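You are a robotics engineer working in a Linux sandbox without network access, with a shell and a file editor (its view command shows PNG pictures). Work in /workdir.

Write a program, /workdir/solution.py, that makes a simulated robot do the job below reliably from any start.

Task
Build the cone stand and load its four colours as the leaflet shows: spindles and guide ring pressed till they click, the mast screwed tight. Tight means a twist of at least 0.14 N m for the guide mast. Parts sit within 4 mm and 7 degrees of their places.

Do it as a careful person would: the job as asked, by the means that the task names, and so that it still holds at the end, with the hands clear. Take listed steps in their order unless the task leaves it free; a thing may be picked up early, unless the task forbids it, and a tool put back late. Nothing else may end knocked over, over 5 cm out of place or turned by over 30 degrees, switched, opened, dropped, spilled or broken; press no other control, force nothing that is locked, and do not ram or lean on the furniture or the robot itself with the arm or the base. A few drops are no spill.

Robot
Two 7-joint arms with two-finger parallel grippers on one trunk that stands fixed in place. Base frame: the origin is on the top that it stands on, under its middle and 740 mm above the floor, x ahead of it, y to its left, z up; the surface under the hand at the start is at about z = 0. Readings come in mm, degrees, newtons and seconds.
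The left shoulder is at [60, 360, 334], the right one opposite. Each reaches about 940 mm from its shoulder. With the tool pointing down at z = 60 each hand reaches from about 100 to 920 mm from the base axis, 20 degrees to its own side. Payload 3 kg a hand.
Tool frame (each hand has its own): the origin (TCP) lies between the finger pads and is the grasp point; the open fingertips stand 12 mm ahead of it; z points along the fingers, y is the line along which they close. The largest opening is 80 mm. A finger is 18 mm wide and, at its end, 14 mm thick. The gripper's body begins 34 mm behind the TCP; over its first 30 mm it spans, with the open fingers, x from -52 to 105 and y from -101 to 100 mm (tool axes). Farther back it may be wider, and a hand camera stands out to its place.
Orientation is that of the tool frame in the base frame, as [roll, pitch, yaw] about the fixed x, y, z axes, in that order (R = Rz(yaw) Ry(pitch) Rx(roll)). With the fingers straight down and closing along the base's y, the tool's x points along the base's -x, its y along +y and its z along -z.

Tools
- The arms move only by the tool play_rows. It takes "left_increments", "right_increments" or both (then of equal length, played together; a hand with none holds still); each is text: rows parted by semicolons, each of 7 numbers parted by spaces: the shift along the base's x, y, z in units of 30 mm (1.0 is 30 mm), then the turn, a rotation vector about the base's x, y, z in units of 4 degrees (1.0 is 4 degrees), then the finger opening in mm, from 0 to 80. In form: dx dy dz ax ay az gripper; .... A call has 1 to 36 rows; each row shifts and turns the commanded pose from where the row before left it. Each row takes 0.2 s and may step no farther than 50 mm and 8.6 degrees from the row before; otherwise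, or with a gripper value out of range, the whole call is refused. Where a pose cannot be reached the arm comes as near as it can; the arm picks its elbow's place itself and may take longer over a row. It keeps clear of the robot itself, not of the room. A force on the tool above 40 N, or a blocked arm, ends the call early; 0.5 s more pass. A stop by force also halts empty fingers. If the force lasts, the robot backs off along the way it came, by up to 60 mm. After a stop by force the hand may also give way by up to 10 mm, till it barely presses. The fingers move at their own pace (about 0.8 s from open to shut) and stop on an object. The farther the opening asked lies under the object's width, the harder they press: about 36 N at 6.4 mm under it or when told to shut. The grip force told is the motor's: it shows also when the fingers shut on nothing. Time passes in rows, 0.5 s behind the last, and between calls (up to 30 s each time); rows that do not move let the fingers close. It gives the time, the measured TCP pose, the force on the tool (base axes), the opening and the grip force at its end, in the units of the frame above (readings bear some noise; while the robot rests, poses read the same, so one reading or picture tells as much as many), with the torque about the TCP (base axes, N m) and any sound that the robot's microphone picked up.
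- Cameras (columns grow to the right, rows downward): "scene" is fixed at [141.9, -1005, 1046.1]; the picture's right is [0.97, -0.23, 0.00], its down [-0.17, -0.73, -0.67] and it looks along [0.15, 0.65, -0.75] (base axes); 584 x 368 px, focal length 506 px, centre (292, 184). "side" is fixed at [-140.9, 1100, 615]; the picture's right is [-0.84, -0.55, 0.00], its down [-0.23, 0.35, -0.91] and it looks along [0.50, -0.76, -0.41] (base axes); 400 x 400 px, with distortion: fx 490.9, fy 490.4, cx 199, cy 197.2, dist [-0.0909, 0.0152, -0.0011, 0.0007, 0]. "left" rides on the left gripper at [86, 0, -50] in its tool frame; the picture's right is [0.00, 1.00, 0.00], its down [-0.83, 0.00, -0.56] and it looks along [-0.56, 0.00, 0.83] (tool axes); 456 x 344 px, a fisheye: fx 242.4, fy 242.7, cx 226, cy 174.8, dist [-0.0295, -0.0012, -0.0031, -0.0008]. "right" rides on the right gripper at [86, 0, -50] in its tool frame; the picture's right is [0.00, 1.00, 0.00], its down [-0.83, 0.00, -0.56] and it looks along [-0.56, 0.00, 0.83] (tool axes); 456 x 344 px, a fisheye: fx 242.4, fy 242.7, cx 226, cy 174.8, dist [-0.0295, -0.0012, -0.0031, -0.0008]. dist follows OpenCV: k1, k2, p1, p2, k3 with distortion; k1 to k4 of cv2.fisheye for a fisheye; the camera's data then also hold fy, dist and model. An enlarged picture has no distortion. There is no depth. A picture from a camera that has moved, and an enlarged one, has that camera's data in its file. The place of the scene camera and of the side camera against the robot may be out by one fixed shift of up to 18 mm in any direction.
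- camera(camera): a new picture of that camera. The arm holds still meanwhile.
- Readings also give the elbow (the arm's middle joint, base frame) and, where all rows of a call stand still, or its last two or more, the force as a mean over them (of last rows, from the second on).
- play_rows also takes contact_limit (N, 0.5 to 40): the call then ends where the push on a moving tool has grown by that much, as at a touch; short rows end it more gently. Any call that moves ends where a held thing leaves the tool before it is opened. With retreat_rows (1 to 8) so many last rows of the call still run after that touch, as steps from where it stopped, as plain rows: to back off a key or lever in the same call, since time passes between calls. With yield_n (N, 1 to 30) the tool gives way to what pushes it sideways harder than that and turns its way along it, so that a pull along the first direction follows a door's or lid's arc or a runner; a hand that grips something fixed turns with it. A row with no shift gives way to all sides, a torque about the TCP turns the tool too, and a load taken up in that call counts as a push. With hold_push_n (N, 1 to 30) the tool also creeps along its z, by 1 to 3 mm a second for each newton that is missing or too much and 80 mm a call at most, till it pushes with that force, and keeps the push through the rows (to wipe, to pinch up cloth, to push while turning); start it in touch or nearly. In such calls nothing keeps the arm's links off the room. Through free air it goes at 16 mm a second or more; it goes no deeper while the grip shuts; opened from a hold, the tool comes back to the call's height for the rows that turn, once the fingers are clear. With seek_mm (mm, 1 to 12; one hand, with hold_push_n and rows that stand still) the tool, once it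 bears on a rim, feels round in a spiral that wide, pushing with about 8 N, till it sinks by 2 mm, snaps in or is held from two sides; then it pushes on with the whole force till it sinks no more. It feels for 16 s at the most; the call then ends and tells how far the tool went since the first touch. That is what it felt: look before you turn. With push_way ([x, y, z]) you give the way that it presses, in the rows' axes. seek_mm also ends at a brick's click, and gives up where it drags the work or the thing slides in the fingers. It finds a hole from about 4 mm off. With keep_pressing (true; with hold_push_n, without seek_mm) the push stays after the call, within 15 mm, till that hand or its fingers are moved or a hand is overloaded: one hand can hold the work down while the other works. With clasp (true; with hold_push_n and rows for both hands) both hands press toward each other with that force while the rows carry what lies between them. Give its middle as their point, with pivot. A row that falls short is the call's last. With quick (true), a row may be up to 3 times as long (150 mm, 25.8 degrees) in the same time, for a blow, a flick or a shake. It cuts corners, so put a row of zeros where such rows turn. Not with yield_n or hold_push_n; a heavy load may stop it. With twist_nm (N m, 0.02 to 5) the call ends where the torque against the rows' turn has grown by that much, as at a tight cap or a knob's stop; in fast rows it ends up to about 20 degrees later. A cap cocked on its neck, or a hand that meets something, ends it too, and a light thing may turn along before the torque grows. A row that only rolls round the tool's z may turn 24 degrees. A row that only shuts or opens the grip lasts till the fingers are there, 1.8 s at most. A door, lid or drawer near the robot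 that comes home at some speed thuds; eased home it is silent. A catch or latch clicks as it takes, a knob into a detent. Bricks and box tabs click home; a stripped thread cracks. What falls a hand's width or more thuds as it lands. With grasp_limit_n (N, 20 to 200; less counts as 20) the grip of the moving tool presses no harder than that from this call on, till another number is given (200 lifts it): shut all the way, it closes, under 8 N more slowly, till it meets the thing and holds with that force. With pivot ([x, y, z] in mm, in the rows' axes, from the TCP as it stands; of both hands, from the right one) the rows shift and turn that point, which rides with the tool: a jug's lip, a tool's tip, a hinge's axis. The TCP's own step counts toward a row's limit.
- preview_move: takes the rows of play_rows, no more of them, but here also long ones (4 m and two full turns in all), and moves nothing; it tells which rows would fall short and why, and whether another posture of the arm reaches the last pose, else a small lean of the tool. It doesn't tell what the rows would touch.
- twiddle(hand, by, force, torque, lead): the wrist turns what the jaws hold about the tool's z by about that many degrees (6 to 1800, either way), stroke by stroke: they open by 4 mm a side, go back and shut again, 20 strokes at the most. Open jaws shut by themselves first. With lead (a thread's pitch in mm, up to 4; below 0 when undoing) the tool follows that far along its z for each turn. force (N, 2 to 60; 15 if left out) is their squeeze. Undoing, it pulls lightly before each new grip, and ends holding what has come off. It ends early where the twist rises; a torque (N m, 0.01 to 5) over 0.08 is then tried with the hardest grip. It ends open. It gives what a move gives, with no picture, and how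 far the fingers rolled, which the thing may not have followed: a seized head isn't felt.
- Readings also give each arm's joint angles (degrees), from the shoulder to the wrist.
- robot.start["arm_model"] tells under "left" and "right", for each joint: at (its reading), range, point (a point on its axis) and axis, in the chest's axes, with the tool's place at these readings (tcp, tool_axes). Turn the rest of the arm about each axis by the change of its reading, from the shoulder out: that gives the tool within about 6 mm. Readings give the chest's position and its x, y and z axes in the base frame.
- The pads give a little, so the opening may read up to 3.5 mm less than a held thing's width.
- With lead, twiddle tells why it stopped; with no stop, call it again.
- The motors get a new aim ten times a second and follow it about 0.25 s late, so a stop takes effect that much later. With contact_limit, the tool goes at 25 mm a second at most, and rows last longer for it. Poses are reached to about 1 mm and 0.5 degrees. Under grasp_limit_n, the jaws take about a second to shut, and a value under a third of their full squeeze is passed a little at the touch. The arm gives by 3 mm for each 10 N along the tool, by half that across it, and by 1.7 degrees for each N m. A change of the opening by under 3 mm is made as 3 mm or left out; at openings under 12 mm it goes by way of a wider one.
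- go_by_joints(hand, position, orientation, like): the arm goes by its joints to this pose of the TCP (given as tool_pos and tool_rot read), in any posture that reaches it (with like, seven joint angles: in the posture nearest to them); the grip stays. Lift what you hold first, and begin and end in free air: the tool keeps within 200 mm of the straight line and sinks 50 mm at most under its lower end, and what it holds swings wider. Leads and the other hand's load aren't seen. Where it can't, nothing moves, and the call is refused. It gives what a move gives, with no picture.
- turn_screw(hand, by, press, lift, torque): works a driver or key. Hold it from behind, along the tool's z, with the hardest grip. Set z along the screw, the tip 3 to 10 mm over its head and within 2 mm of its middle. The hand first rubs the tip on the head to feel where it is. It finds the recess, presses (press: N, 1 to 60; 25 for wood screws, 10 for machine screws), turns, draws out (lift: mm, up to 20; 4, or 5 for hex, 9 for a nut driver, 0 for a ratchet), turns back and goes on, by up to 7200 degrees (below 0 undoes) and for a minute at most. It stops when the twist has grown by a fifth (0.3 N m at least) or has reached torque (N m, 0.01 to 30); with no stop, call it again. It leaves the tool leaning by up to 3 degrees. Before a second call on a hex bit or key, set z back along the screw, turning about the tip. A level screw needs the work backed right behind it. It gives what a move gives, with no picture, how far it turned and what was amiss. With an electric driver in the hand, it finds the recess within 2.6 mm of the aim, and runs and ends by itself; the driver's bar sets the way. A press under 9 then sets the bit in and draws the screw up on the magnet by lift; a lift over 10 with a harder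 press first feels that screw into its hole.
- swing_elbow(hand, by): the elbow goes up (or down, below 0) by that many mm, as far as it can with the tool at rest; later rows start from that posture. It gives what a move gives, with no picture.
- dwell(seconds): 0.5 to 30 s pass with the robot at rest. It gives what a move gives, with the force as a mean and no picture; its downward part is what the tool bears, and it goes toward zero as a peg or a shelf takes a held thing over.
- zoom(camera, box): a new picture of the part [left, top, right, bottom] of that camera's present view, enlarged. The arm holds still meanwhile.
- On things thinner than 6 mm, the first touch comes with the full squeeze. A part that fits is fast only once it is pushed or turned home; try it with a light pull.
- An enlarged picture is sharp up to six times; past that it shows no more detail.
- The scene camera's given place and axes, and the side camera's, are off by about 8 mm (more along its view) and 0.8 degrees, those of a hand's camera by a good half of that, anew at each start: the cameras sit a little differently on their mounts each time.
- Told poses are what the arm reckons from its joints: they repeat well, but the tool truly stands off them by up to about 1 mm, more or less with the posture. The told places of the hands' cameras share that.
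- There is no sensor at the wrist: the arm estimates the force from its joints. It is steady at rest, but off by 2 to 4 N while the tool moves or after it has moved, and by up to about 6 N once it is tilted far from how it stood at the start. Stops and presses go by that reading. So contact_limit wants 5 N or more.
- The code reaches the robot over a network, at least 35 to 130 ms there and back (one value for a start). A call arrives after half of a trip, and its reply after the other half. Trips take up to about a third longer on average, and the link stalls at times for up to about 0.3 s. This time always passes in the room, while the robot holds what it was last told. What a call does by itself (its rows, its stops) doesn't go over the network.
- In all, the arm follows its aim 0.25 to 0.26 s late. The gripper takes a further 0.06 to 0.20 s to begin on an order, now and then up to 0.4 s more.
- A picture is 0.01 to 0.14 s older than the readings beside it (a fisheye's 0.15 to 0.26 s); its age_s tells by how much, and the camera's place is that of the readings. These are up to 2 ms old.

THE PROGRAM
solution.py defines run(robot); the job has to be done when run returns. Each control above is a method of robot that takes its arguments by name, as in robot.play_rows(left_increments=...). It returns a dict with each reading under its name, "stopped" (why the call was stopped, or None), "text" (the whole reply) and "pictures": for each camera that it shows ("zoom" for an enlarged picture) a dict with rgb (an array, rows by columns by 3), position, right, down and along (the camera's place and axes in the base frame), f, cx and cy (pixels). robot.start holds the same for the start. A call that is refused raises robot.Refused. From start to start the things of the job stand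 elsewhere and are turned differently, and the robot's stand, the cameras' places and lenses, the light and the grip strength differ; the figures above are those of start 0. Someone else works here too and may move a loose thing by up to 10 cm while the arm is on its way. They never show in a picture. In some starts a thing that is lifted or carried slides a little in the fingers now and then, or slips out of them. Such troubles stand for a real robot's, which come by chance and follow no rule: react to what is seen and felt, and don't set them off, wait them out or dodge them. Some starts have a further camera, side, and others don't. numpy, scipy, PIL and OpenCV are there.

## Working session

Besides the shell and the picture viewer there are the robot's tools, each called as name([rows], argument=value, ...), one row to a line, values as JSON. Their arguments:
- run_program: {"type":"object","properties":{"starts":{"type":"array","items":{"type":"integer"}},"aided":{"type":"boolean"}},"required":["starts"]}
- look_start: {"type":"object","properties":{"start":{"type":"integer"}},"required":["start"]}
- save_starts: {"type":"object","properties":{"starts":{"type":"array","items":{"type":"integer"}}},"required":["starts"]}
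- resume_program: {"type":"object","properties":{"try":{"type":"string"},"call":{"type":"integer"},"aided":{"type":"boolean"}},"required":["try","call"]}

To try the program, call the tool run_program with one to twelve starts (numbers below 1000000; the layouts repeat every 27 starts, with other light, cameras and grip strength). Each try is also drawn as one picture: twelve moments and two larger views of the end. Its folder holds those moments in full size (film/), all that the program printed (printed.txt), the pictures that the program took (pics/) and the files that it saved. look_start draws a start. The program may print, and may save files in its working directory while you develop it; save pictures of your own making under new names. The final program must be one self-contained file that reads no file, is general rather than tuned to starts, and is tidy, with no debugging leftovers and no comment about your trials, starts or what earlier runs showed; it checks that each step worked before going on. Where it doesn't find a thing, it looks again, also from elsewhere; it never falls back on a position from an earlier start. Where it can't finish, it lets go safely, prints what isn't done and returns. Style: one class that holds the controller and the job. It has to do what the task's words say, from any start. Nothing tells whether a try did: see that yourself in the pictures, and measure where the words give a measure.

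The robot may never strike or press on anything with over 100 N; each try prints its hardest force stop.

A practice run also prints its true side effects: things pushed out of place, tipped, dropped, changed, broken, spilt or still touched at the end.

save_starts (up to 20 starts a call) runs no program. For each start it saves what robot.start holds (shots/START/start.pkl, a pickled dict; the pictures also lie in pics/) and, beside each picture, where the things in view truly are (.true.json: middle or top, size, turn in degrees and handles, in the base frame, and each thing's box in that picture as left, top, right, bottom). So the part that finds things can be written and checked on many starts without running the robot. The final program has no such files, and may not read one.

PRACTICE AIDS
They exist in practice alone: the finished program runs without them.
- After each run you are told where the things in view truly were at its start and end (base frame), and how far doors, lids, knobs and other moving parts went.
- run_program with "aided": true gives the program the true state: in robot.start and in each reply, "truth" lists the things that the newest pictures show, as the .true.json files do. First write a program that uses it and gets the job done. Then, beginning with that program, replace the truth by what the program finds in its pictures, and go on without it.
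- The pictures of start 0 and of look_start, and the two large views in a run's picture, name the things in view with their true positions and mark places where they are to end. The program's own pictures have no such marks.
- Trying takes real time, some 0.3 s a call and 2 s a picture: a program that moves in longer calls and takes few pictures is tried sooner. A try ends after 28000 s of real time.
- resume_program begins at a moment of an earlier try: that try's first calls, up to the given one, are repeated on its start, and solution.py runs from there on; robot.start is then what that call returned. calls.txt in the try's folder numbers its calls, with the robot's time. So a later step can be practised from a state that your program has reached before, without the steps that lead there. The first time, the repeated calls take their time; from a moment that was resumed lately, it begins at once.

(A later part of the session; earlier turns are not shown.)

```bash
cd /workdir; cat src/60_job.py
```

```text
    # ------------------------------------------------------------------ taking parts up

    def holder(self, thing):
        return next((hand for hand in HANDS if self.arms[hand].held and self.arms[hand].held.thing is thing), None)

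    def held_foot(self, hand):
        return self.carried(self.arms[hand].held, *self.measured(hand))[0]

    def fit_spokes(self, view, ring):
        """The way of one of the ring's spokes, from its eight eyes, and how well they fit."""
        frame = self.frame_along(ring.axis)
        eyes = np.vstack([self.circle(self.yawed(angle) @ [EYE_CIRCLE, 0, EYE_TOP], radius, 12)
                          for angle in range(0, 360, 45) for radius in (2, 5)])
        edges = np.c_[ring.foot + eyes[:, :3] @ frame.T, eyes[:, 3:] @ frame.T]
        _, turned, score = self.match([(view, edges[self.in_sight(view, edges[:, :3])])], ring.foot,
                                      [*self.level_freedoms(1.5), [0, 0, 0, *(24 * ring.axis)]])
        return turned @ frame[:, 0], score

    def look_closely(self, hand, thing):
        """Measures a part that the hand hovers over."""
        part = PARTS[thing.kind]
        middle = self.middle(thing.kind, thing.foot, thing.axis)
        view = self.look(hand, middle, part["frame"])
        tilt = self.tilt(thing.axis)
        freedoms = self.level_freedoms(12, 8 * (tilt > 30)) + self.tips(thing.axis, 6) * (0 < tilt <= 30)
        foot, axis, score = self.recognise([view], thing, thing.foot, thing.axis, freedoms)
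        if score < 0.9 * part["sure"]:
            self.forget(thing, middle)
            raise self.Trouble("the %s is not where it was" % thing.name)
        thing.foot, thing.axis = foot, axis
        if thing.kind == "ring":
            thing.spoke, score = self.fit_spokes(view, thing)
            if score < 0.4:
                raise self.Trouble("the ring's spokes are not clear")

    def push_free(self, thing):
        """Pushes a fallen part out of a tight spot with the fingertips, if it can. It is then looked for anew."""
        fallen = thing.place is None and (self.tilt(thing.axis) > 60 or not PARTS[thing.kind]["lying"])
        push, middle = self.choose_push(thing) if fallen else None, self.middle(thing.kind, thing.foot, thing.axis)
        if push is not None:
            hand, pose, stroke = push
            self.park(self.other(hand), middle)
            self.arms[hand].opening = PUSH_OPENING
            self.travel(hand, self.raised(pose, 110))
            self.descend(hand, pose, 6)
            if self.pose(hand)[2] < pose[2] + 8:
                bear_down = np.clip(self.pose(hand)[2] - pose[2] - 1, 0, 2.5)
                self.nudge(hand, -bear_down * UP)
                self.glide(hand, self.pose(hand) + np.r_[stroke, 0, 0], contact_limit=15)
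                middle += stroke
            self.glide(hand, self.raised(self.pose(hand), 110), speed=15.0)
        self.forget(thing, middle)

    def approach(self, thing):
        """Brings a hand over a part, following it if it has been moved. Returns the grip and its pose."""
        for _ in range(4):
            grip, expected = self.choose_grip(thing), thing.foot
            if grip is None:
                self.push_free(thing)
                raise self.Trouble("no hand could get at the %s" % thing.name)
            hand, opening = grip.hand, grip.opening
            thing.tried.append((hand, grip.over))
            self.park(self.other(hand), thing.foot)
            self.arms[hand].opening = opening
            self.travel(hand, grip.over)
            self.refresh(self.look(hand))
            if self.apart(thing.foot, expected) < 14:
                self.look_closely(hand, thing)
                pose = self.grip_pose(thing, grip)
                way_down = [pose + share * (grip.over[2] - pose[2]) * grip.way for share in (1, 0.5, 0.2, 0)]
                if self.sweep(hand, way_down, self.joints(hand), self.surroundings(hand, [thing]), opening)[0] > 0:
                    return grip, pose
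        raise self.Trouble("no hand got over the %s" % thing.name)

    def descend(self, hand, pose, contact_limit, way=STRAIGHT_UP):
        """Gets in line over a pose and goes down to it, or till the hand touches."""
        self.leg(hand, pose + max(self.pose(hand)[2] - pose[2] - 5, 10) * way)
        self.glide(hand, pose, contact_limit=contact_limit)

    def doubt(self, thing, reason):
        """Gives up a grip. A fallen part is measured anew before the next one."""
        if self.tilt(thing.axis):
            self.forget(thing, self.middle(thing.kind, thing.foot, thing.axis))
        raise self.Trouble(reason)

    def grasp(self, thing):
        """Closes a hand on a part where it is. Returns the grip."""
        grip, pose = self.approach(thing)
        hand, part = grip.hand, PARTS[thing.kind]
        self.descend(hand, pose, 12, grip.way)
        if not self.arrived(hand, pose):
            self.doubt(thing, "the %s hand met something on its way down to the %s" % (hand, thing.name))
        self.set_opening(hand, part["squeeze"])
        self.call("dwell", seconds=0.7)
        if thing.kind != "pad" and abs(self.state[hand + "_width"] + 1 - 2 * self.radius(thing.kind, grip.along)) > 6:
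            self.set_opening(hand, grip.opening)
            self.doubt(thing, "the fingers missed the %s" % thing.name)
        self.arms[hand].held = self.holding(thing, grip.along, *self.measured(hand))
        self.forget(thing, pose[:3])
        return grip

    def lose(self, hand):
        """Notes that the part has left the hand."""
        arm = self.arms[hand]
        thing, arm.held = arm.held.thing, None
        self.forget(thing, self.measured(hand)[0])
        raise self.Trouble("the %s slipped out of the %s hand" % (thing.name, hand))

    def check_grip(self, hand):
        """Makes sure that the fingers still have their part: by their opening or, for the soft pad, by sight."""
        held = self.arms[hand].held
        if held is not None and held.thing.kind == "pad":
            self.check_hold(hand)
        elif held is not None and self.call("dwell", seconds=1.0)[hand + "_width"] < 4:
            self.lose(hand)

    def check_hold(self, hand):
        """Looks at how the part lies in the fingers now."""
        held = self.arms[hand].held
        thing, (foot, axis) = held.thing, self.carried(held, *self.measured(hand))
        view = self.look(hand, self.middle(thing.kind, foot, axis), PARTS[thing.kind]["frame"] + 12)
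        if view.opening < 4:
            self.lose(hand)
        place, axes = view.tool
        closing, pinch = axes[:, 1], place + axes @ PINCH
        aside = [*(2 * closing), 0, 0, 0]
        foot, axis, _ = self.fit_part([view], thing, foot, axis, [aside, [0, 0, 30, 0, 0, 0]], reluctance=0.06)
        slides = [[*(8 * axis), 0, 0, 0], [*(5 * np.cross(closing, axis)), 0, 0, 0], [0, 0, 0, *(16 * closing)], aside]
        foot, axis, score = self.fit_part([view], thing, foot, axis, slides, pinch, reluctance=0.06)
        if thing.kind == "pad" and self.state[hand + "_grasp_force"] < PAD_GRIP:
            if score < 0.45 or (pinch - self.middle("pad", foot, axis))[2] > 14:
                self.lose(hand)
        if score < 0.4:
            if thing.kind != "pad":
                self.check_grip(hand)
            raise self.Trouble("it is not clear how the %s lies in the fingers" % thing.name)
        held.foot, held.axis = (foot - place) @ axes, axis @ axes

    # ------------------------------------------------------------------ putting parts down

    def present(self, hand, to_seat=True):
        """Brings the held part over a place and measures both. Returns the place and the heading."""
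        held = self.arms[hand].held
        for _ in range(4):
            place, heading, over = self.choose_placing(hand, to_seat)
            held.thing.tried.append((hand, over))
            self.travel(hand, over)
            self.refresh(self.look(hand))
            self.check_hold(hand)
            now = self.place_poses(held, place, heading)[0]
            if self.suits(held, place) and self.apart(now, over) < 10 and abs(now[4] - over[4]) < 6:
                return place, heading
        raise self.Trouble("the %s could not be brought over its place" % held.thing.name)

    def sight_pin(self, hand, place):
        """Measures a held pin's tip and its hole in one picture, if the camera can take in both. Returns the hole."""
        held, hole = self.arms[hand].held, self.at(place, place.entry)
        foot, axis = self.carried(held, *self.measured(hand))
        view = self.look(hand, (foot + hole) / 2 + 8 * UP, 26)
        if not self.in_sight(view, hole):
            return hole
        tip, _, score = self.fit_part([view], held.thing, foot, axis, self.level_freedoms(3), least_shown=0.15,
                                      reluctance=0.15)
        if score < 0.3:
            raise self.Trouble("the %s's tip is not clear" % held.thing.name)
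        held.foot = (tip - view.tool[0]) @ view.tool[1]
        seen, score = self.fit_hole(view, hole, 4)
        return seen if score > GOOD_FIT else hole

    def nudge(self, hand, shift, count=1, **options):
        return self.rows(hand, [(np.asarray(shift, float) / count, np.zeros(3))] * count, **options)

    def lower(self, hand, place, heading, foot):
        """Lowers the held part straight down till its foot is at a point or it touches. Returns what is left."""
        self.descend(hand, self.held_pose(self.arms[hand].held, place, heading, foot), 10)
        return self.held_foot(hand)[2] - foot[2]

    def touch_off(self, hand, place, heading):
        """Learns how low a held pin hangs by setting it down beside its hole, where it does not hide that."""
        held, spheres = self.arms[hand].held, self.standing()
        points = [self.at(place, place.entry) - self.yawed(heading + turn) @ [12, 0, 0] for turn in (0, 50, -50, 180)]
        beside = max(points, key=lambda point: min(
            10, self.hand_gap(self.held_pose(held, place, heading, point), spheres, self.state[hand + "_width"])))
        if self.lower(hand, place, heading, beside + 8 * UP) < 2:
            self.nudge(hand, -19 * UP, 12, contact_limit=7)
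        error = self.held_foot(hand)[2] - beside[2]
        if not -9 < error < 14:
            raise self.Trouble("the %s did not touch down where it should" % held.thing.name)
        held.foot = held.foot - error * UP @ self.measured(hand)[1]
        self.nudge(hand, 4 * UP)

    def dabs(self, pose):
        """Offsets at which to feel for a hole. The more a hand leans, the less sure its camera is along its heading."""
        grid = DAB_STEP * np.array([(x + y % 2 / 2, 0.87 * y, 0) for x in range(-8, 9) for y in range(-4, 5)])
        order = np.argsort(np.linalg.norm(grid / [1 + (pose[4] / 32) ** 2, 1, 1], axis=1))
        return grid[order[:DAB_COUNT]] @ self.yawed(pose[3]).T

    def enter_hole(self, hand, place, heading):
        """Sets a pin's tip into its hole, dabbing round the point where that is seen if need be."""
        if self.pose(hand)[4] > END_ON_LEAN:
            self.touch_off(hand, place, heading)
        hole, name = self.sight_pin(hand, place), self.arms[hand].held.thing.name
        if self.lower(hand, place, heading, hole + 3 * UP) > 2:
            raise self.Trouble("the %s touched down early" % name)
        for offset in self.dabs(self.pose(hand)):
            for _ in range(2):
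                miss = (hole + offset - self.held_foot(hand)) * [1, 1, 0]
                if np.linalg.norm(miss) > 0.6:
                    self.nudge(hand, miss)
            self.nudge(hand, (hole - self.held_foot(hand) - 4.5 * UP) * UP, 7, contact_limit=6)
            if self.held_foot(hand)[2] < hole[2] - 2.5:
                return
            self.nudge(hand, 3 * UP)
        raise self.Trouble("the %s did not find its hole" % name)

    def set_down(self, hand, place, heading):
        """Sets the held part into its hole, over its pin or onto the table."""
        held = self.arms[hand].held
        if held.thing.kind in PIN_IN_BLOCK and place.slab != "table":
            self.enter_hole(hand, place, heading)
            self.nudge(hand, (max(place.home + 1, place.entry - 8) - self.held_foot(hand)[2]) * UP, 5, contact_limit=6)
        elif held.thing.kind == "ring" and place.slab != "table":
            self.lower(hand, place, heading, self.at(place, place.entry - 4))
        else:
            last = self.place_poses(held, place, heading)[1]
            if self.lower(hand, place, heading, self.carried(held, last[:3], self.axes(last))[0] - UP) > 13:
                raise self.Trouble("the %s did not go down to its place" % held.thing.name)

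    def press_home(self, hand):
        """Pushes the held part down till it clicks."""
        thing = self.arms[hand].held.thing
        seeking = dict(seek_mm=4) if thing.kind == "ring" else {}
        for force in (22, 30, 30):
            text = self.rest(hand, 8, hold_push_n=force, push_way=[0, 0, -1], **seeking)["text"]
            thing.fast = any(sound in text.partition("heard")[2] for sound in ("snap", "click"))
            if thing.fast:
                return
        if self.held_foot(hand)[2] > thing.goal.entry - 5:
            raise self.Trouble("the %s did not go onto its seat" % thing.name)

    def tighten(self, hand):
        """Screws the held mast in till the twist tells that it is tight; the fingers end open."""
        arm, mast = self.arms[hand], self.arms[hand].held.thing
        knob = mast.goal.home + PARTS["mast"]["grips"][0] + PINCH[2] + 2
        for turn in (360, 1800, 1800, 1800):
            reply = self.call("twiddle", hand=hand, by=turn, force=15, lead=MAST_PITCH, torque=MAST_TWIST)
            arm.aim, arm.opening = self.measured(hand), reply[hand + "_width"]
            mast.fast = "rose to the torque" in reply["text"]
            if mast.fast:
                return
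            if abs(knob - arm.aim[0][2]) > 3:
                self.nudge(hand, (knob - arm.aim[0][2]) * UP, 4, contact_limit=8)

    def let_go(self, hand, place):
        """Opens the fingers round a part that is in its place and lifts the hand off it."""
        arm = self.arms[hand]
        thing, (foot, axis) = arm.held.thing, self.carried(arm.held, *self.measured(hand))
        arm.held = None
        if place.slab == "table":
            thing.foot, thing.axis = np.array([*foot[:2], place.home]), axis if place.tilt else UP
        else:
            self.put(thing, place)
        self.set_opening(hand, PARTS[thing.kind]["opening"])
        pose = self.pose(hand)
        self.leg(hand, self.raised(pose, max(self.hover_height(thing, pose), 135) - pose[2]), speed=15.0)

    def check_seat(self, hand, thing):
        """Looks whether a part is on its seat and home."""
        seat = thing.goal
        view = self.look(hand, self.middle(thing.kind, thing.foot, UP), PARTS[thing.kind]["frame"] + 8)
        foot, _, score = self.fit_part([view], thing, self.at(seat, seat.home + 3), UP, self.level_freedoms(3, lift=12),
                                       reluctance=0.04)
        if score < 0.4:
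            self.forget(thing, foot)
            raise self.Trouble("the %s is not on its seat" % thing.name)
        home = foot[2] < seat.home + 3
        thing.done = {"mast": home and thing.fast, "pad": True, "cone": home}.get(thing.kind, home or thing.fast)
        if not thing.done:
            thing.foot[2] = max(foot[2], seat.home)
            raise self.Trouble("the %s is not home" % thing.name)

    # ------------------------------------------------------------------ the job

    def advance(self, thing):
        """Takes a part from wherever it is onto its seat, or else to a place from which that can be done."""
        hand, place = self.holder(thing), None
        if hand is None:
            if thing.foot is None:
                self.search(thing)
                if thing.place is thing.goal and thing.kind in ("pad", "cone"):
                    return self.check_seat(next(hand for hand in HANDS if self.arms[hand].facing is None), thing)
            start, grip = thing.place, self.grasp(thing)
            hand = grip.hand
            if start is thing.goal and thing.kind != "cone":
                place = start
            else:
                rise = 45 + (0 if start is None else start.entry - start.home)
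                self.leg(hand, self.pose(hand) + rise * grip.way, speed=14.0)
        if place is None:
            self.check_hold(hand)
            place, heading = self.present(hand)
            self.set_down(hand, place, heading)
        final = place is thing.goal and self.finishes(self.arms[hand].held)
        if final and thing.kind == "mast":
            self.tighten(hand)
        elif final and thing.kind in ("spindle", "ring"):
            self.press_home(hand)
        self.let_go(hand, place)
        if final:
            self.check_seat(hand, thing)

    def back_off(self):
        """Lifts the working hand, with whatever it holds, clear of the work."""
        for hand in HANDS:
            arm, pose = self.arms[hand], self.pose(hand)
            low = pose[2] if arm.held is None else min(pose[2], self.held_foot(hand)[2])
            if arm.facing is None and low < 200:
                with contextlib.suppress(self.Trouble):
                    self.glide(hand, self.raised(pose, max(CARRY_FLOOR - low, 0) + 20), contact_limit=20)
            elif arm.facing is None:
                self.straighten(hand)

    def persist(self, step, *arguments, until=lambda: True):
        """Does a step till it has worked, backing off each time that it fails."""
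        for _ in range(MAX_ATTEMPTS):
            try:
                step(*arguments)
                if until():
                    return
            except self.Trouble as trouble:
                print("Trying again:", trouble)
                self.back_off()
        raise self.Stuck("too many attempts at one step")

    def assign_seats(self):
        """Gives each part its seat on the plate, the cones as the leaflet shows."""
        for kind, part in PARTS.items():
            things = [thing for thing in self.things if thing.kind == kind]
            if kind == "cone":
                things.sort(key=lambda cone: self.colour_plan.index(cone.tint))
            for thing, point in zip(things, CORNERS if len(things) > 1 else [(0.0, 0.0)]):
                thing.goal = self.new_place("plate", point, part["entry"], part["home"])

    def build(self):
        """Finds everything, then fits the mast, the spindles, the pads, the cones and the ring, in that order."""
        self.persist(self.survey)
        self.assign_seats()
        for hand in reversed(HANDS):
            self.persist(self.calibrate, hand)
        self.review()
        for thing in self.things:
            if thing.foot is None:
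                self.persist(self.search, thing)
        kinds = list(PARTS)
        for thing in sorted(self.things, key=lambda thing: (kinds.index(thing.kind), *np.negative(thing.goal.point))):
            self.persist(self.advance, thing, until=lambda: thing.done)

    def clear_hand(self, hand):
        """Puts down what a hand may still hold and takes it away from the work."""
        arm = self.arms[hand]
        if arm.held is not None:
            with contextlib.suppress(self.Trouble):
                place, heading = self.present(hand, to_seat=False)
                self.set_down(hand, place, heading)
                self.let_go(hand, place)
        if arm.held is not None:
            pose = self.pose(hand)
            self.glide(hand, self.raised(pose, 14 - pose[2]), contact_limit=8)
            arm.held = None
            self.set_opening(hand, 80)
        if arm.facing is None:
            self.withdraw(hand)

    def run(self):
        try:
            self.build()
        except self.Stuck as reason:
            print("Stopping:", reason)
        for hand in HANDS:
            with contextlib.suppress(self.Trouble):
                self.clear_hand(hand)
        undone = [thing.name for thing in self.things if not thing.done]
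        print("Not done: " + ", ".join(undone) if undone else "The cone stand is built and loaded.")


def run(robot):
    ConeStand(robot).run()
```

```bash
cd /workdir; cat src/40_find.py
```

```text
    # ------------------------------------------------------------------ the plate, the block and the leaflet

    def empty_holes(self, name):
        taken = [thing.place.point for thing in self.things if thing.place is not None and thing.place.slab == name]
        return [hole for hole in SLABS[name]["holes"] if hole not in taken]

    def slot(self, kind, hole):
        """The place of a pin in a hole of the block."""
        return self.new_place("block", hole, SLABS["block"]["top"], PIN_IN_BLOCK[kind])

    def put(self, thing, place):
        """Notes that a part rests in this place."""
        thing.place, thing.foot, thing.axis = place, self.at(place, place.home), UP

    def move_slab(self, name, slab):
        """Notes where a slab lies, and with it the parts on it."""
        self.slabs[name] = slab
        for thing in self.things:
            if thing.place is not None and thing.place.slab == name:
                thing.foot = self.at(thing.place, thing.foot[2])

    def measure_slab(self, view, name):
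        """Refines a slab's place from its top edges, its holes and the pins that stand in it."""
        slab = self.slabs[name]
        groups = [self.shown(view, self.slab_edges(name, slab))]
        for thing in self.things:
            if thing.kind in PIN_IN_BLOCK and thing.place is not None and thing.place.slab == name:
                edges = self.part_edges(thing.kind, thing.foot, UP, view.eye)
                groups.append(self.shown(view, edges[edges[:, 2] >= SLABS[name]["top"]], [thing]))
        shift, turn, score = self.match([(view, np.vstack(groups))], self.on(slab, (0, 0), 0),
                                        self.level_freedoms(7, 2.5))
        if score > GOOD_FIT:
            self.move_slab(name, slab + [*shift[:2], self.bearing(turn[:, 0])])

    def face_plate(self, view, slab):
        """The plate turned so that its yellow label is at its front, or None if that is not clear."""
        label, top = [(-87, y) for y in range(-32, 33, 4)], SLABS["plate"]["top"]
        turned = [np.array([*slab[:2], self.wrap(slab[2] + turn)]) for turn in (0, 90, 180, 270)]
        yellow = [self.tint_at(view, "yellow", np.array([self.on(one, point, top) for point in label]))
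                  for one in turned]
        return turned[int(np.argmax(yellow))] if max(yellow) > 0.15 and sorted(yellow)[2] < max(yellow) / 2 else None

    def find_slab(self, views, name):
        """Looks for the plate or the block: all over the table, or round where it was."""
        shape, before, best = SLABS[name], self.slabs[name], (GOOD_FIT, None)
        tint, period, reach = ("teal", 90, (25, 12)) if name == "plate" else ("brown", 180, (18, 6))
        for view in views:
            for spot in self.spots([view], tint, [shape["top"]], shape["half"], range(0, period, 6), 2):
                slab, score = self.fit_slab(view, name, spot[:3], *reach)
                if before is not None:
                    slab[2] = before[2] + self.wrap(slab[2] - before[2], period)
                elif name == "plate":
                    slab = self.face_plate(view, slab)
                plausible = slab is not None and (before is None or self.apart(slab, before) < MOVED_AT_MOST)
                if plausible and score > best[0]:
                    best = (score, slab)
        if best[1] is not None:
            self.move_slab(name, best[1])
        return best[1] is not None

    def sort_pins(self, views):
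        """Tells which hole of the block holds the mast; the spindles stand in the others."""
        mast, *spindles = [thing for thing in self.things if thing.kind in PIN_IN_BLOCK]

        def score(hole):
            self.put(mast, self.slot("mast", hole))
            return sum(self.fit_part([view], mast, mast.foot, UP, self.level_freedoms(8), seen_above=110)[2]
                       for view in views)

        first = max(SLABS["block"]["holes"], key=score)
        holes = sorted(SLABS["block"]["holes"], key=lambda hole: self.apart(hole, first))
        for pin, hole in zip([mast, *spindles], holes):
            self.put(pin, self.slot(pin.kind, hole))

    def fit_panel(self, view, sheet, shift, turn):
        """The leaflet's place from the dark square of its view from above."""
        corners = PANEL_MIDDLE + PANEL_HALF * np.array([[1, 1], [-1, 1], [-1, -1], [1, -1], [1, 1]])
        points = [self.on_sheet(sheet, *corner) for corner in corners]
        edges = np.vstack([self.line(start, end, 20) for start, end in zip(points, points[1:])])
        pivot, seen = self.on_sheet(sheet, *PANEL_MIDDLE), self.in_sight(view, edges[:, :3])
        moved, turned, score = self.match([(view, edges[seen])], pivot, self.level_freedoms(shift, turn))
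        origin = pivot + moved + turned @ (self.on_sheet(sheet, 0, 0) - pivot)
        return np.array([*origin[:2], sheet[2] + self.bearing(turned[:, 0])]), score * min(1.0, seen.mean() / 0.7)

    def read_panel(self, view, sheet):
        """The colour at each corner of the plate as the panel shows it, or None if it is not clear."""
        ring = np.vstack([self.circle(np.zeros(3), radius, 16)[:, :2] for radius in (6.5, 8, 9.5)])
        shares = np.array([[self.tint_at(view, colour, np.array([
            self.on_sheet(sheet, *point) for point in PANEL_MIDDLE + PANEL_SCALE * np.array([-y, x]) + ring]))
            for colour in COLOURS] for x, y in CORNERS])
        order = shares.argmax(1)
        clear = len(set(order)) == len(COLOURS) and np.all(shares.max(1) > 0.04 + 2 * np.sort(shares, axis=1)[:, -2])
        front = np.array([self.on_sheet(sheet, *(PANEL_MIDDLE + [x, 3.5 - PANEL_HALF])) for x in range(-14, 15, 2)])
        return [COLOURS[index] for index in order] if clear and self.tint_at(view, "yellow", front) > 0.1 else None

    def read_leaflet(self, view):
        """Finds the leaflet in a view that the hand still has, and reads the cones' places off it."""
        middle, plate, guesses = self.on_sheet(np.zeros(3), *PANEL_MIDDLE), self.slabs["plate"], []
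        for spot in self.spots([view], "teal", [middle[2]], (PANEL_HALF, PANEL_HALF), range(-40, 41, 10), 12):
            if plate is None or self.apart(spot, plate) > 130:
                origin = spot[:2] - (self.yawed(spot[2]) @ middle)[:2]
                guesses.append(self.fit_panel(view, np.array([*origin, spot[2]]), 16, 25))
        for sheet, score in sorted(guesses, key=lambda guess: -guess[1])[:2]:
            if score > GOOD_FIT:
                close = self.look(view.hand, self.on_sheet(sheet, *PANEL_MIDDLE), 75)
                sheet, score = self.fit_panel(close, sheet, 6, 8)
                colours = self.read_panel(close, sheet) if score > GOOD_FIT else None
                if colours:
                    self.slabs["sheet"], self.colour_plan = sheet, colours
                    return

    # ------------------------------------------------------------------ finding the parts

    def coloured(self, view, thing, foot, axis):
        """How well a part in this place would show its colour, from 0 to 1."""
        frame = self.frame_along(axis)
        toward = self.unit(((view.eye - foot) @ frame) * [1, 1, 0])
        skin = np.vstack([self.circle(height * UP, radius, 16)[:, :3] for radius, height in PARTS[thing.kind]["skin"]])
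        near_side = self.unit(skin * [1, 1, 0]) @ toward > 0.3
        return self.tint_at(view, thing.tint, foot + skin[near_side] @ frame.T)

    def recognise(self, views, thing, foot, axis, freedoms):
        """Fits a part near a guess; the score counts only if the colour is right as well."""
        foot, axis, score = self.fit_part(views, thing, foot, axis, freedoms, self.middle(thing.kind, foot, axis))
        return foot, axis, score * min(1.0, np.mean([self.coloured(view, thing, foot, axis) for view in views]) / 0.15)

    def candidates(self, views, thing, heights, count):
        """The points at these heights, clear of the robot, where the views may show a part."""
        patch, bases = PARTS[thing.kind]["patch"], [np.zeros(3)] + [arm.foot for arm in self.arms.values()]
        if thing.kind == "pad":
            spots = self.rim_spots(views, heights, count)
        else:
            yaws = (0,) if np.isscalar(patch) else range(0, 180, 15)
            spots = self.spots(views, thing.tint, heights, patch, yaws, count)
        return [spot[[0, 1, 3]] for spot in spots if min(self.apart(spot, base) for base in bases) > 100]

    def sightings(self, views, thing):
        """The places (score, foot) where all these views show a part like this one standing on the table."""
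        part, found = PARTS[thing.kind], []
        height = np.mean(part["skin"], axis=0)[1]
        for spot in self.candidates(views, thing, [height], 6 if thing.kind == "pad" else 3):
            foot, _, score = self.recognise(views, thing, np.array([*spot[:2], 0]), UP,
                                            self.level_freedoms(25 if thing.kind == "cone" else 12))
            slant = min(self.apart(foot, view.eye) / view.eye[2] for view in views)
            if (score > part["sure"] and slant < (1.1 if thing.kind == "pad" else 1.5)
                    and not self.ground(self.circle(foot, 18, 8)[:, :3])):
                found.append((score - 0.1 * slant, foot))
        return found

    def find_standing(self, groups, things):
        """Looks in groups of views for these parts standing on the table; those that are not seen keep their places."""
        seen, missing = {}, list(things)
        for thing in sorted(things, key=lambda thing: thing.kind == "pad"):
            if thing.name not in seen:
                seen[thing.name] = [sighting for views in groups for sighting in self.sightings(views, thing)]
            taken = [other.foot for other in self.things if other.foot is not None and not self.among(other, missing)]
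            for _, foot in sorted(seen[thing.name], key=lambda sighting: -sighting[0]):
                if (all(self.apart(foot, place) > 40 for place in taken)
                        and (thing.foot is None or self.apart(foot, thing.foot) < MOVED_AT_MOST)):
                    thing.foot, thing.axis = foot, UP
                    missing = [other for other in missing if other is not thing]
                    break
        return not missing

    def lowest(self, kind, foot, axis):
        """The least height of a part over the table or a slab; a pin's tip does not count, as it may be in a hole."""
        circles = PARTS[kind]["outline"] + [(HOOP_RADIUS, HOOP_HEIGHT)] * (kind == "ring")
        downhill = self.unit(axis[2] * axis - UP)
        points = np.array([foot + height * axis + radius * downhill for radius, height in circles
                           if radius > HOLE_RADIUS])
        return (points[:, 2] - self.slab_tops(points)).min()

    def attitudes(self, views, thing, point):
        """The ways (foot, axis, score) in which a part may rest if its colour shows near this point, the best first."""
        part, ways = PARTS[thing.kind], []
        height = np.mean(part["skin"], axis=0)[1]
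        shifts = np.array(list(itertools.product((-10, -5, 0, 5, 10), (-10, -5, 0, 5, 10), (-14, -7, 0, 7, 14))), float)
        for tilt in np.radians(part["tilts"]):
            for bearing in np.linspace(0, 360, int(np.sin(tilt) * (14 + height / 2.2)) + 1, endpoint=False):
                axis = self.yawed(bearing) @ [np.sin(tilt), 0, np.cos(tilt)]
                feet = point - height * axis + shifts
                feet = feet[feet[:, 2] + self.lowest(thing.kind, np.zeros(3), axis) > -5]
                scores = np.zeros(len(feet))
                for view in views if len(feet) else ():
                    edges = self.part_edges(thing.kind, np.zeros(3), axis, view.eye - feet.mean(0))[::2]
                    blur = 1.5 * view.lens["f"] / np.linalg.norm(point - view.eye)
                    scores += self.edge_strength(view, feet[:, None] + edges[:, :3], edges[:, 3:], blur).mean(1)
                    scores += 0.2 * self.coloured(view, thing, feet[scores.argmax()], axis)
                ways += [(feet[scores.argmax()], axis, scores.max())] if len(feet) else []
        return sorted(ways, key=lambda way: -way[2])

    def tips(self, axis, turn):
        """The freedoms of a part to tip any way."""
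        return np.c_[np.zeros((2, 3)), turn * self.frame_along(axis).T[:2]].tolist()

    def fit_freely(self, views, thing, guesses):
        """Recognises a part, free to shift and to tip, from each of these guesses; the best fit comes first."""
        fits = []
        for foot, axis, *_ in guesses:
            for shift, turn in ((6, 10), (2, 4)):
                foot, axis, score = self.recognise(views, thing, foot, axis,
                                                   self.level_freedoms(shift, lift=shift) + self.tips(axis, turn))
            fits.append((foot, axis, score))
        return sorted(fits, key=lambda fit: -fit[2])

    def rests(self, kind, foot, axis):
        """Whether a part could lie so: on something, and not in it."""
        propped = self.gap(self.placed(kind, foot, axis), self.part_spheres()) < 6
        return -4 < self.lowest(kind, foot, axis) < (np.inf if propped else 15)

    def find_fallen(self, hand, thing, point):
        """Looks from two sides for a part that lies in any attitude near a point, then more closely to measure it."""
        part = PARTS[thing.kind]
        views = self.look_round(hand, point, max(part["frame"], np.mean(part["skin"], axis=0)[1]) + 28)
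        if len(views) < 2:
            return False
        in_place = [(self.at(place, place.home + 2), UP) for place in self.free_places(thing)
                    if self.apart(point, self.at(place, 0)) < 30]
        fits = self.fit_freely(views, thing, self.attitudes(views, thing, point)[:6] + in_place)
        if not fits or fits[0][2] < part["sure"]:
            return False
        closer = self.look_round(hand, self.middle(thing.kind, *fits[0][:2]), part["frame"] + 5)
        for foot, axis, score in self.fit_freely(closer, thing, fits[:4] + in_place) if len(closer) == 2 else fits:
            if score > part["sure"] + 0.05 and self.rests(thing.kind, foot, axis):
                stands = self.tilt(axis) < 6 and abs(foot[2] - self.ground(foot[None])) < 3
                thing.foot, thing.axis = foot, UP if stands else axis
                self.settle(thing)
                return True
        return False

    def free_places(self, thing):
        """The free seats of parts like this one and, for a pin, the empty holes of the block."""
        seats = [other.goal for other in self.things if other.name == thing.name and other.place is not other.goal]
        return seats + [self.slot(thing.kind, hole) for hole in self.empty_holes("block") if thing.kind in PIN_IN_BLOCK]

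    def settle(self, thing):
        """Notes it if a part that was found stands in such a free place; like parts may trade their seats."""
        for place in self.free_places(thing):
            if (self.tilt(thing.axis) < 15 and thing.foot[2] < place.entry - 1
                    and self.apart(thing.foot, self.at(place, 0)) < 6):
                for other in self.things:
                    if other.goal is place:
                        other.goal, thing.goal = thing.goal, place
                self.put(thing, place)

    def look_round(self, hand, point, radius=None):
        """Views down on a point from two sides, as far as the hand can get there; with a radius, enlarged."""
        arm, views = self.arms[hand], []
        outward, spheres = self.bearing(point - arm.foot), self.surroundings(hand)
        arm.opening = 80.0
        for aside in (-75, 75):
            for height, lean in itertools.product((200, 250, 300, 350), (25, 10, 0, 38)):
                place = point + self.yawed(outward) @ [4 * lean - 60, aside, 0]
                pose = np.array([*place[:2], height + 30 * (radius is None), outward + 180, lean])
                if self.sweep(hand, [pose], None, spheres, arm.opening)[0] > 20:
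                    with contextlib.suppress(self.Trouble):
                        self.travel(hand, pose)
                        views.append(self.look(hand, None if radius is None else point, radius))
                    break
        return views

    def search(self, thing):
        """Looks for a part whose place is not known: first round where it was lost, then over the whole table."""
        first = [] if thing.lost_at is None else [thing.lost_at[:2]] * 2
        stations = sorted(SEARCH_STATIONS, key=lambda station: self.apart(station, (first or SEARCH_STATIONS)[0]))
        inspected = []
        for number, station in enumerate(first + stations):
            point = np.array([*station, 0.0])
            hand = min(HANDS, key=lambda hand: abs(self.apart(point, self.arms[hand].foot) - 430)
                       + (self.arms[hand].facing is not None) * (-120 if number == 1 else 120))
            self.park(self.other(hand), point)
            views = self.look_round(hand, point)
            if views and thing.kind not in PIN_IN_BLOCK and self.find_standing([views], [thing]):
                return
            for view in views:
                self.blot_known(view, thing.tint)
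            for spot in self.candidates(views, thing, FALLEN_HEIGHTS, 8)[:3] if len(views) == 2 else ():
                if not any(used == hand and np.linalg.norm(spot - old) < 15 for used, old in inspected):
                    inspected.append((hand, spot))
                    if self.find_fallen(hand, thing, spot):
                        return
        raise self.Stuck("the %s was not found" % thing.name)

    def forget(self, thing, point):
        thing.foot, thing.place, thing.lost_at = None, None, point

    def refresh(self, view):
        """Checks that what lies round the hand is where it was, and finds it anew if not."""
        here = view.tool[0]
        for name in SLABS:
            slab = self.slabs[name]
            if self.apart(slab, here) < 190:
                seen, score = self.fit_slab(view, name, slab, 14, 6)
                if score < GOOD_FIT:
                    self.find_slab([view], name)
                elif self.apart(seen, slab) > 5 or abs(seen[2] - slab[2]) > 2:
                    self.move_slab(name, seen)
                if self.apart(self.slabs[name], here) < 125:
                    self.measure_slab(view, name)
        self.find_standing([[view]], [
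            thing for thing in self.things
            if thing.foot is not None and thing.place is None and thing.kind not in PIN_IN_BLOCK
            and self.tilt(thing.axis) == 0 and self.apart(thing.foot, here) < (170 if thing.kind == "pad" else 260)
            and self.recognise([view], thing, thing.foot, UP, self.level_freedoms(10))[2] < PARTS[thing.kind]["sure"]])

    # ------------------------------------------------------------------ survey and calibration

    def take_stock(self, views):
        """Takes in whatever of the job is not yet known."""
        if self.slabs["plate"] is None:
            self.find_slab(views, "plate")
        if self.slabs["block"] is None and self.find_slab(views, "block"):
            self.sort_pins(views)
        for view in views:
            if self.colour_plan is None:
                self.read_leaflet(view)
        self.find_standing([[view] for view in views],
                           [thing for thing in self.things if thing.foot is None and thing.kind not in PIN_IN_BLOCK])

    def survey(self):
        """Looks over the table with both hands, and from further places while anything is missing."""
        for hand in HANDS:
            x, y = self.pose(hand)[:2]
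            self.leg(hand, np.array([min(x, 440), y, 360, 180, 0]))
        for x, aside, z, lean in SURVEY_STATIONS:
            for hand in HANDS:
                self.leg(hand, np.array([x, -aside * self.arms[hand].side, z, 180, lean], float), swing=True)
            self.overviews += [self.look(hand) for hand in HANDS]
            self.take_stock(self.overviews[-2:])
            missing = [name for name, slab in self.slabs.items() if slab is None]
            if not missing and all(thing.foot is not None for thing in self.things):
                return
        if missing:
            raise self.Trouble("the %s was not found" % " or the ".join(missing))

    def review(self):
        """Goes over the survey's views again, now that the cameras are calibrated."""
        for view in self.overviews:
            view.eye, view.axes = self.camera_place(view, self.arms[view.hand].camera_error)
        for thing in self.things:
            self.forget(thing, thing.foot)
        self.find_slab(self.overviews, "block")
        self.sort_pins(self.overviews)
        self.take_stock(self.overviews)

    def sight_holes(self, hand, roll, lean):
        """A view of the plate with the wrist so turned, and the pixels of the holes that show in it."""
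        arm, top = self.arms[hand], SLABS["plate"]["top"]
        middle, spheres = self.on(self.slabs["plate"], (0, 0), top), self.surroundings(hand)
        heading = self.bearing(middle - arm.foot) + 180 - arm.side * roll
        for height in (130, 160, 190, 220, 250):
            pose = np.array([*middle[:2], height, heading, lean])
            if self.sweep(hand, [pose], None, spheres, arm.opening)[0] > 25:
                break
        else:
            return None, []
        self.travel(hand, pose)
        view = self.look(hand, middle, 105)
        return view, self.hole_pixels(view)

    def hole_pixels(self, view):
        """The plate's holes that show clearly, each with its pixel. The camera may be nearer or farther than told."""
        plate, top = self.slabs["plate"], SLABS["plate"]["top"]
        middle, edges = self.on(plate, (0, 0), top), self.shown(view, self.slab_edges("plate", plate))
        along_view = [*(26 * self.unit(middle - view.eye)), 0, 0, 0]
        shift, turn, _ = self.match([(view, edges)], middle, [*self.level_freedoms(22, 4), along_view])
        fits = [(hole, *self.fit_hole(view, middle + shift + turn @ (self.on(plate, hole, top) - middle), 6))
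                for hole in SLABS["plate"]["holes"]]
        return [(hole, self.project(view, point)) for hole, point, score in fits if score > 0.8]

    def calibrate(self, hand):
        """Finds how the hand's camera truly sits, from the plate's holes seen with the wrist turned several ways.

        The unknowns are the camera's error, the plate's place and, for each view, how far the arm is off.
        """
        def misses(values):
            rows = [0.04 * values[:3], 0.4 * values[3:6], 0.25 * values[9:]]
            for (view, holes), offset in zip(sighted, values[9:].reshape(-1, 3)):
                view.eye, view.axes = self.camera_place(view, values[:6])
                for hole, pixel in holes:
                    point = self.on(values[6:9], hole, SLABS["plate"]["top"]) + offset
                    rows.append((self.project(view, point) - pixel) * np.linalg.norm(point - view.eye) / view.lens["f"])
            return np.concatenate(rows)

        self.park(self.other(hand), self.on(self.slabs["plate"], (0, 0), 0))
        sighted = [self.sight_holes(hand, roll, lean) for roll, lean in CALIBRATION_TURNS]
        sighted = [(view, holes) for view, holes in sighted if holes]
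        if sum(len(holes) for _, holes in sighted) >= 14:
            guess = np.r_[np.zeros(6), self.slabs["plate"], np.zeros(3 * len(sighted))]
            fit = least_squares(misses, guess, loss="soft_l1", f_scale=0.4)
            if np.percentile(np.abs(fit.fun), 85) < 0.8 and np.abs(fit.x[9:]).max() < 5:
                self.arms[hand].camera_error = fit.x[:6]
                return self.move_slab("plate", fit.x[6:9])
        self.travel(hand, np.array([*self.slabs["plate"][:2], 300, self.pose(hand)[3], 20]))
        self.find_slab([self.look(hand)], "plate")
        raise self.Trouble("the %s camera could not be calibrated" % hand)
```

```bash
cd /workdir; awk 'length>120' src/*.py; cat src/*.py > solution.py; python -m py_compile solution.py && echo ok; python -m pyflakes solution.py 2>&1 | head; grep -n "open(\|pickle\|truth\|imwrite\|savez" solution.py; wc solution.py; md5sum solution.py; cp solution.py dev/cand_036.py; rm -rf dev/src_036; cp -r src dev/src_036
```

```text
ok
python3.13: No module named pyflakes
  2019  13356 114812 solution.py
d25a69ffe099491c8c9748480551551b  solution.py
```

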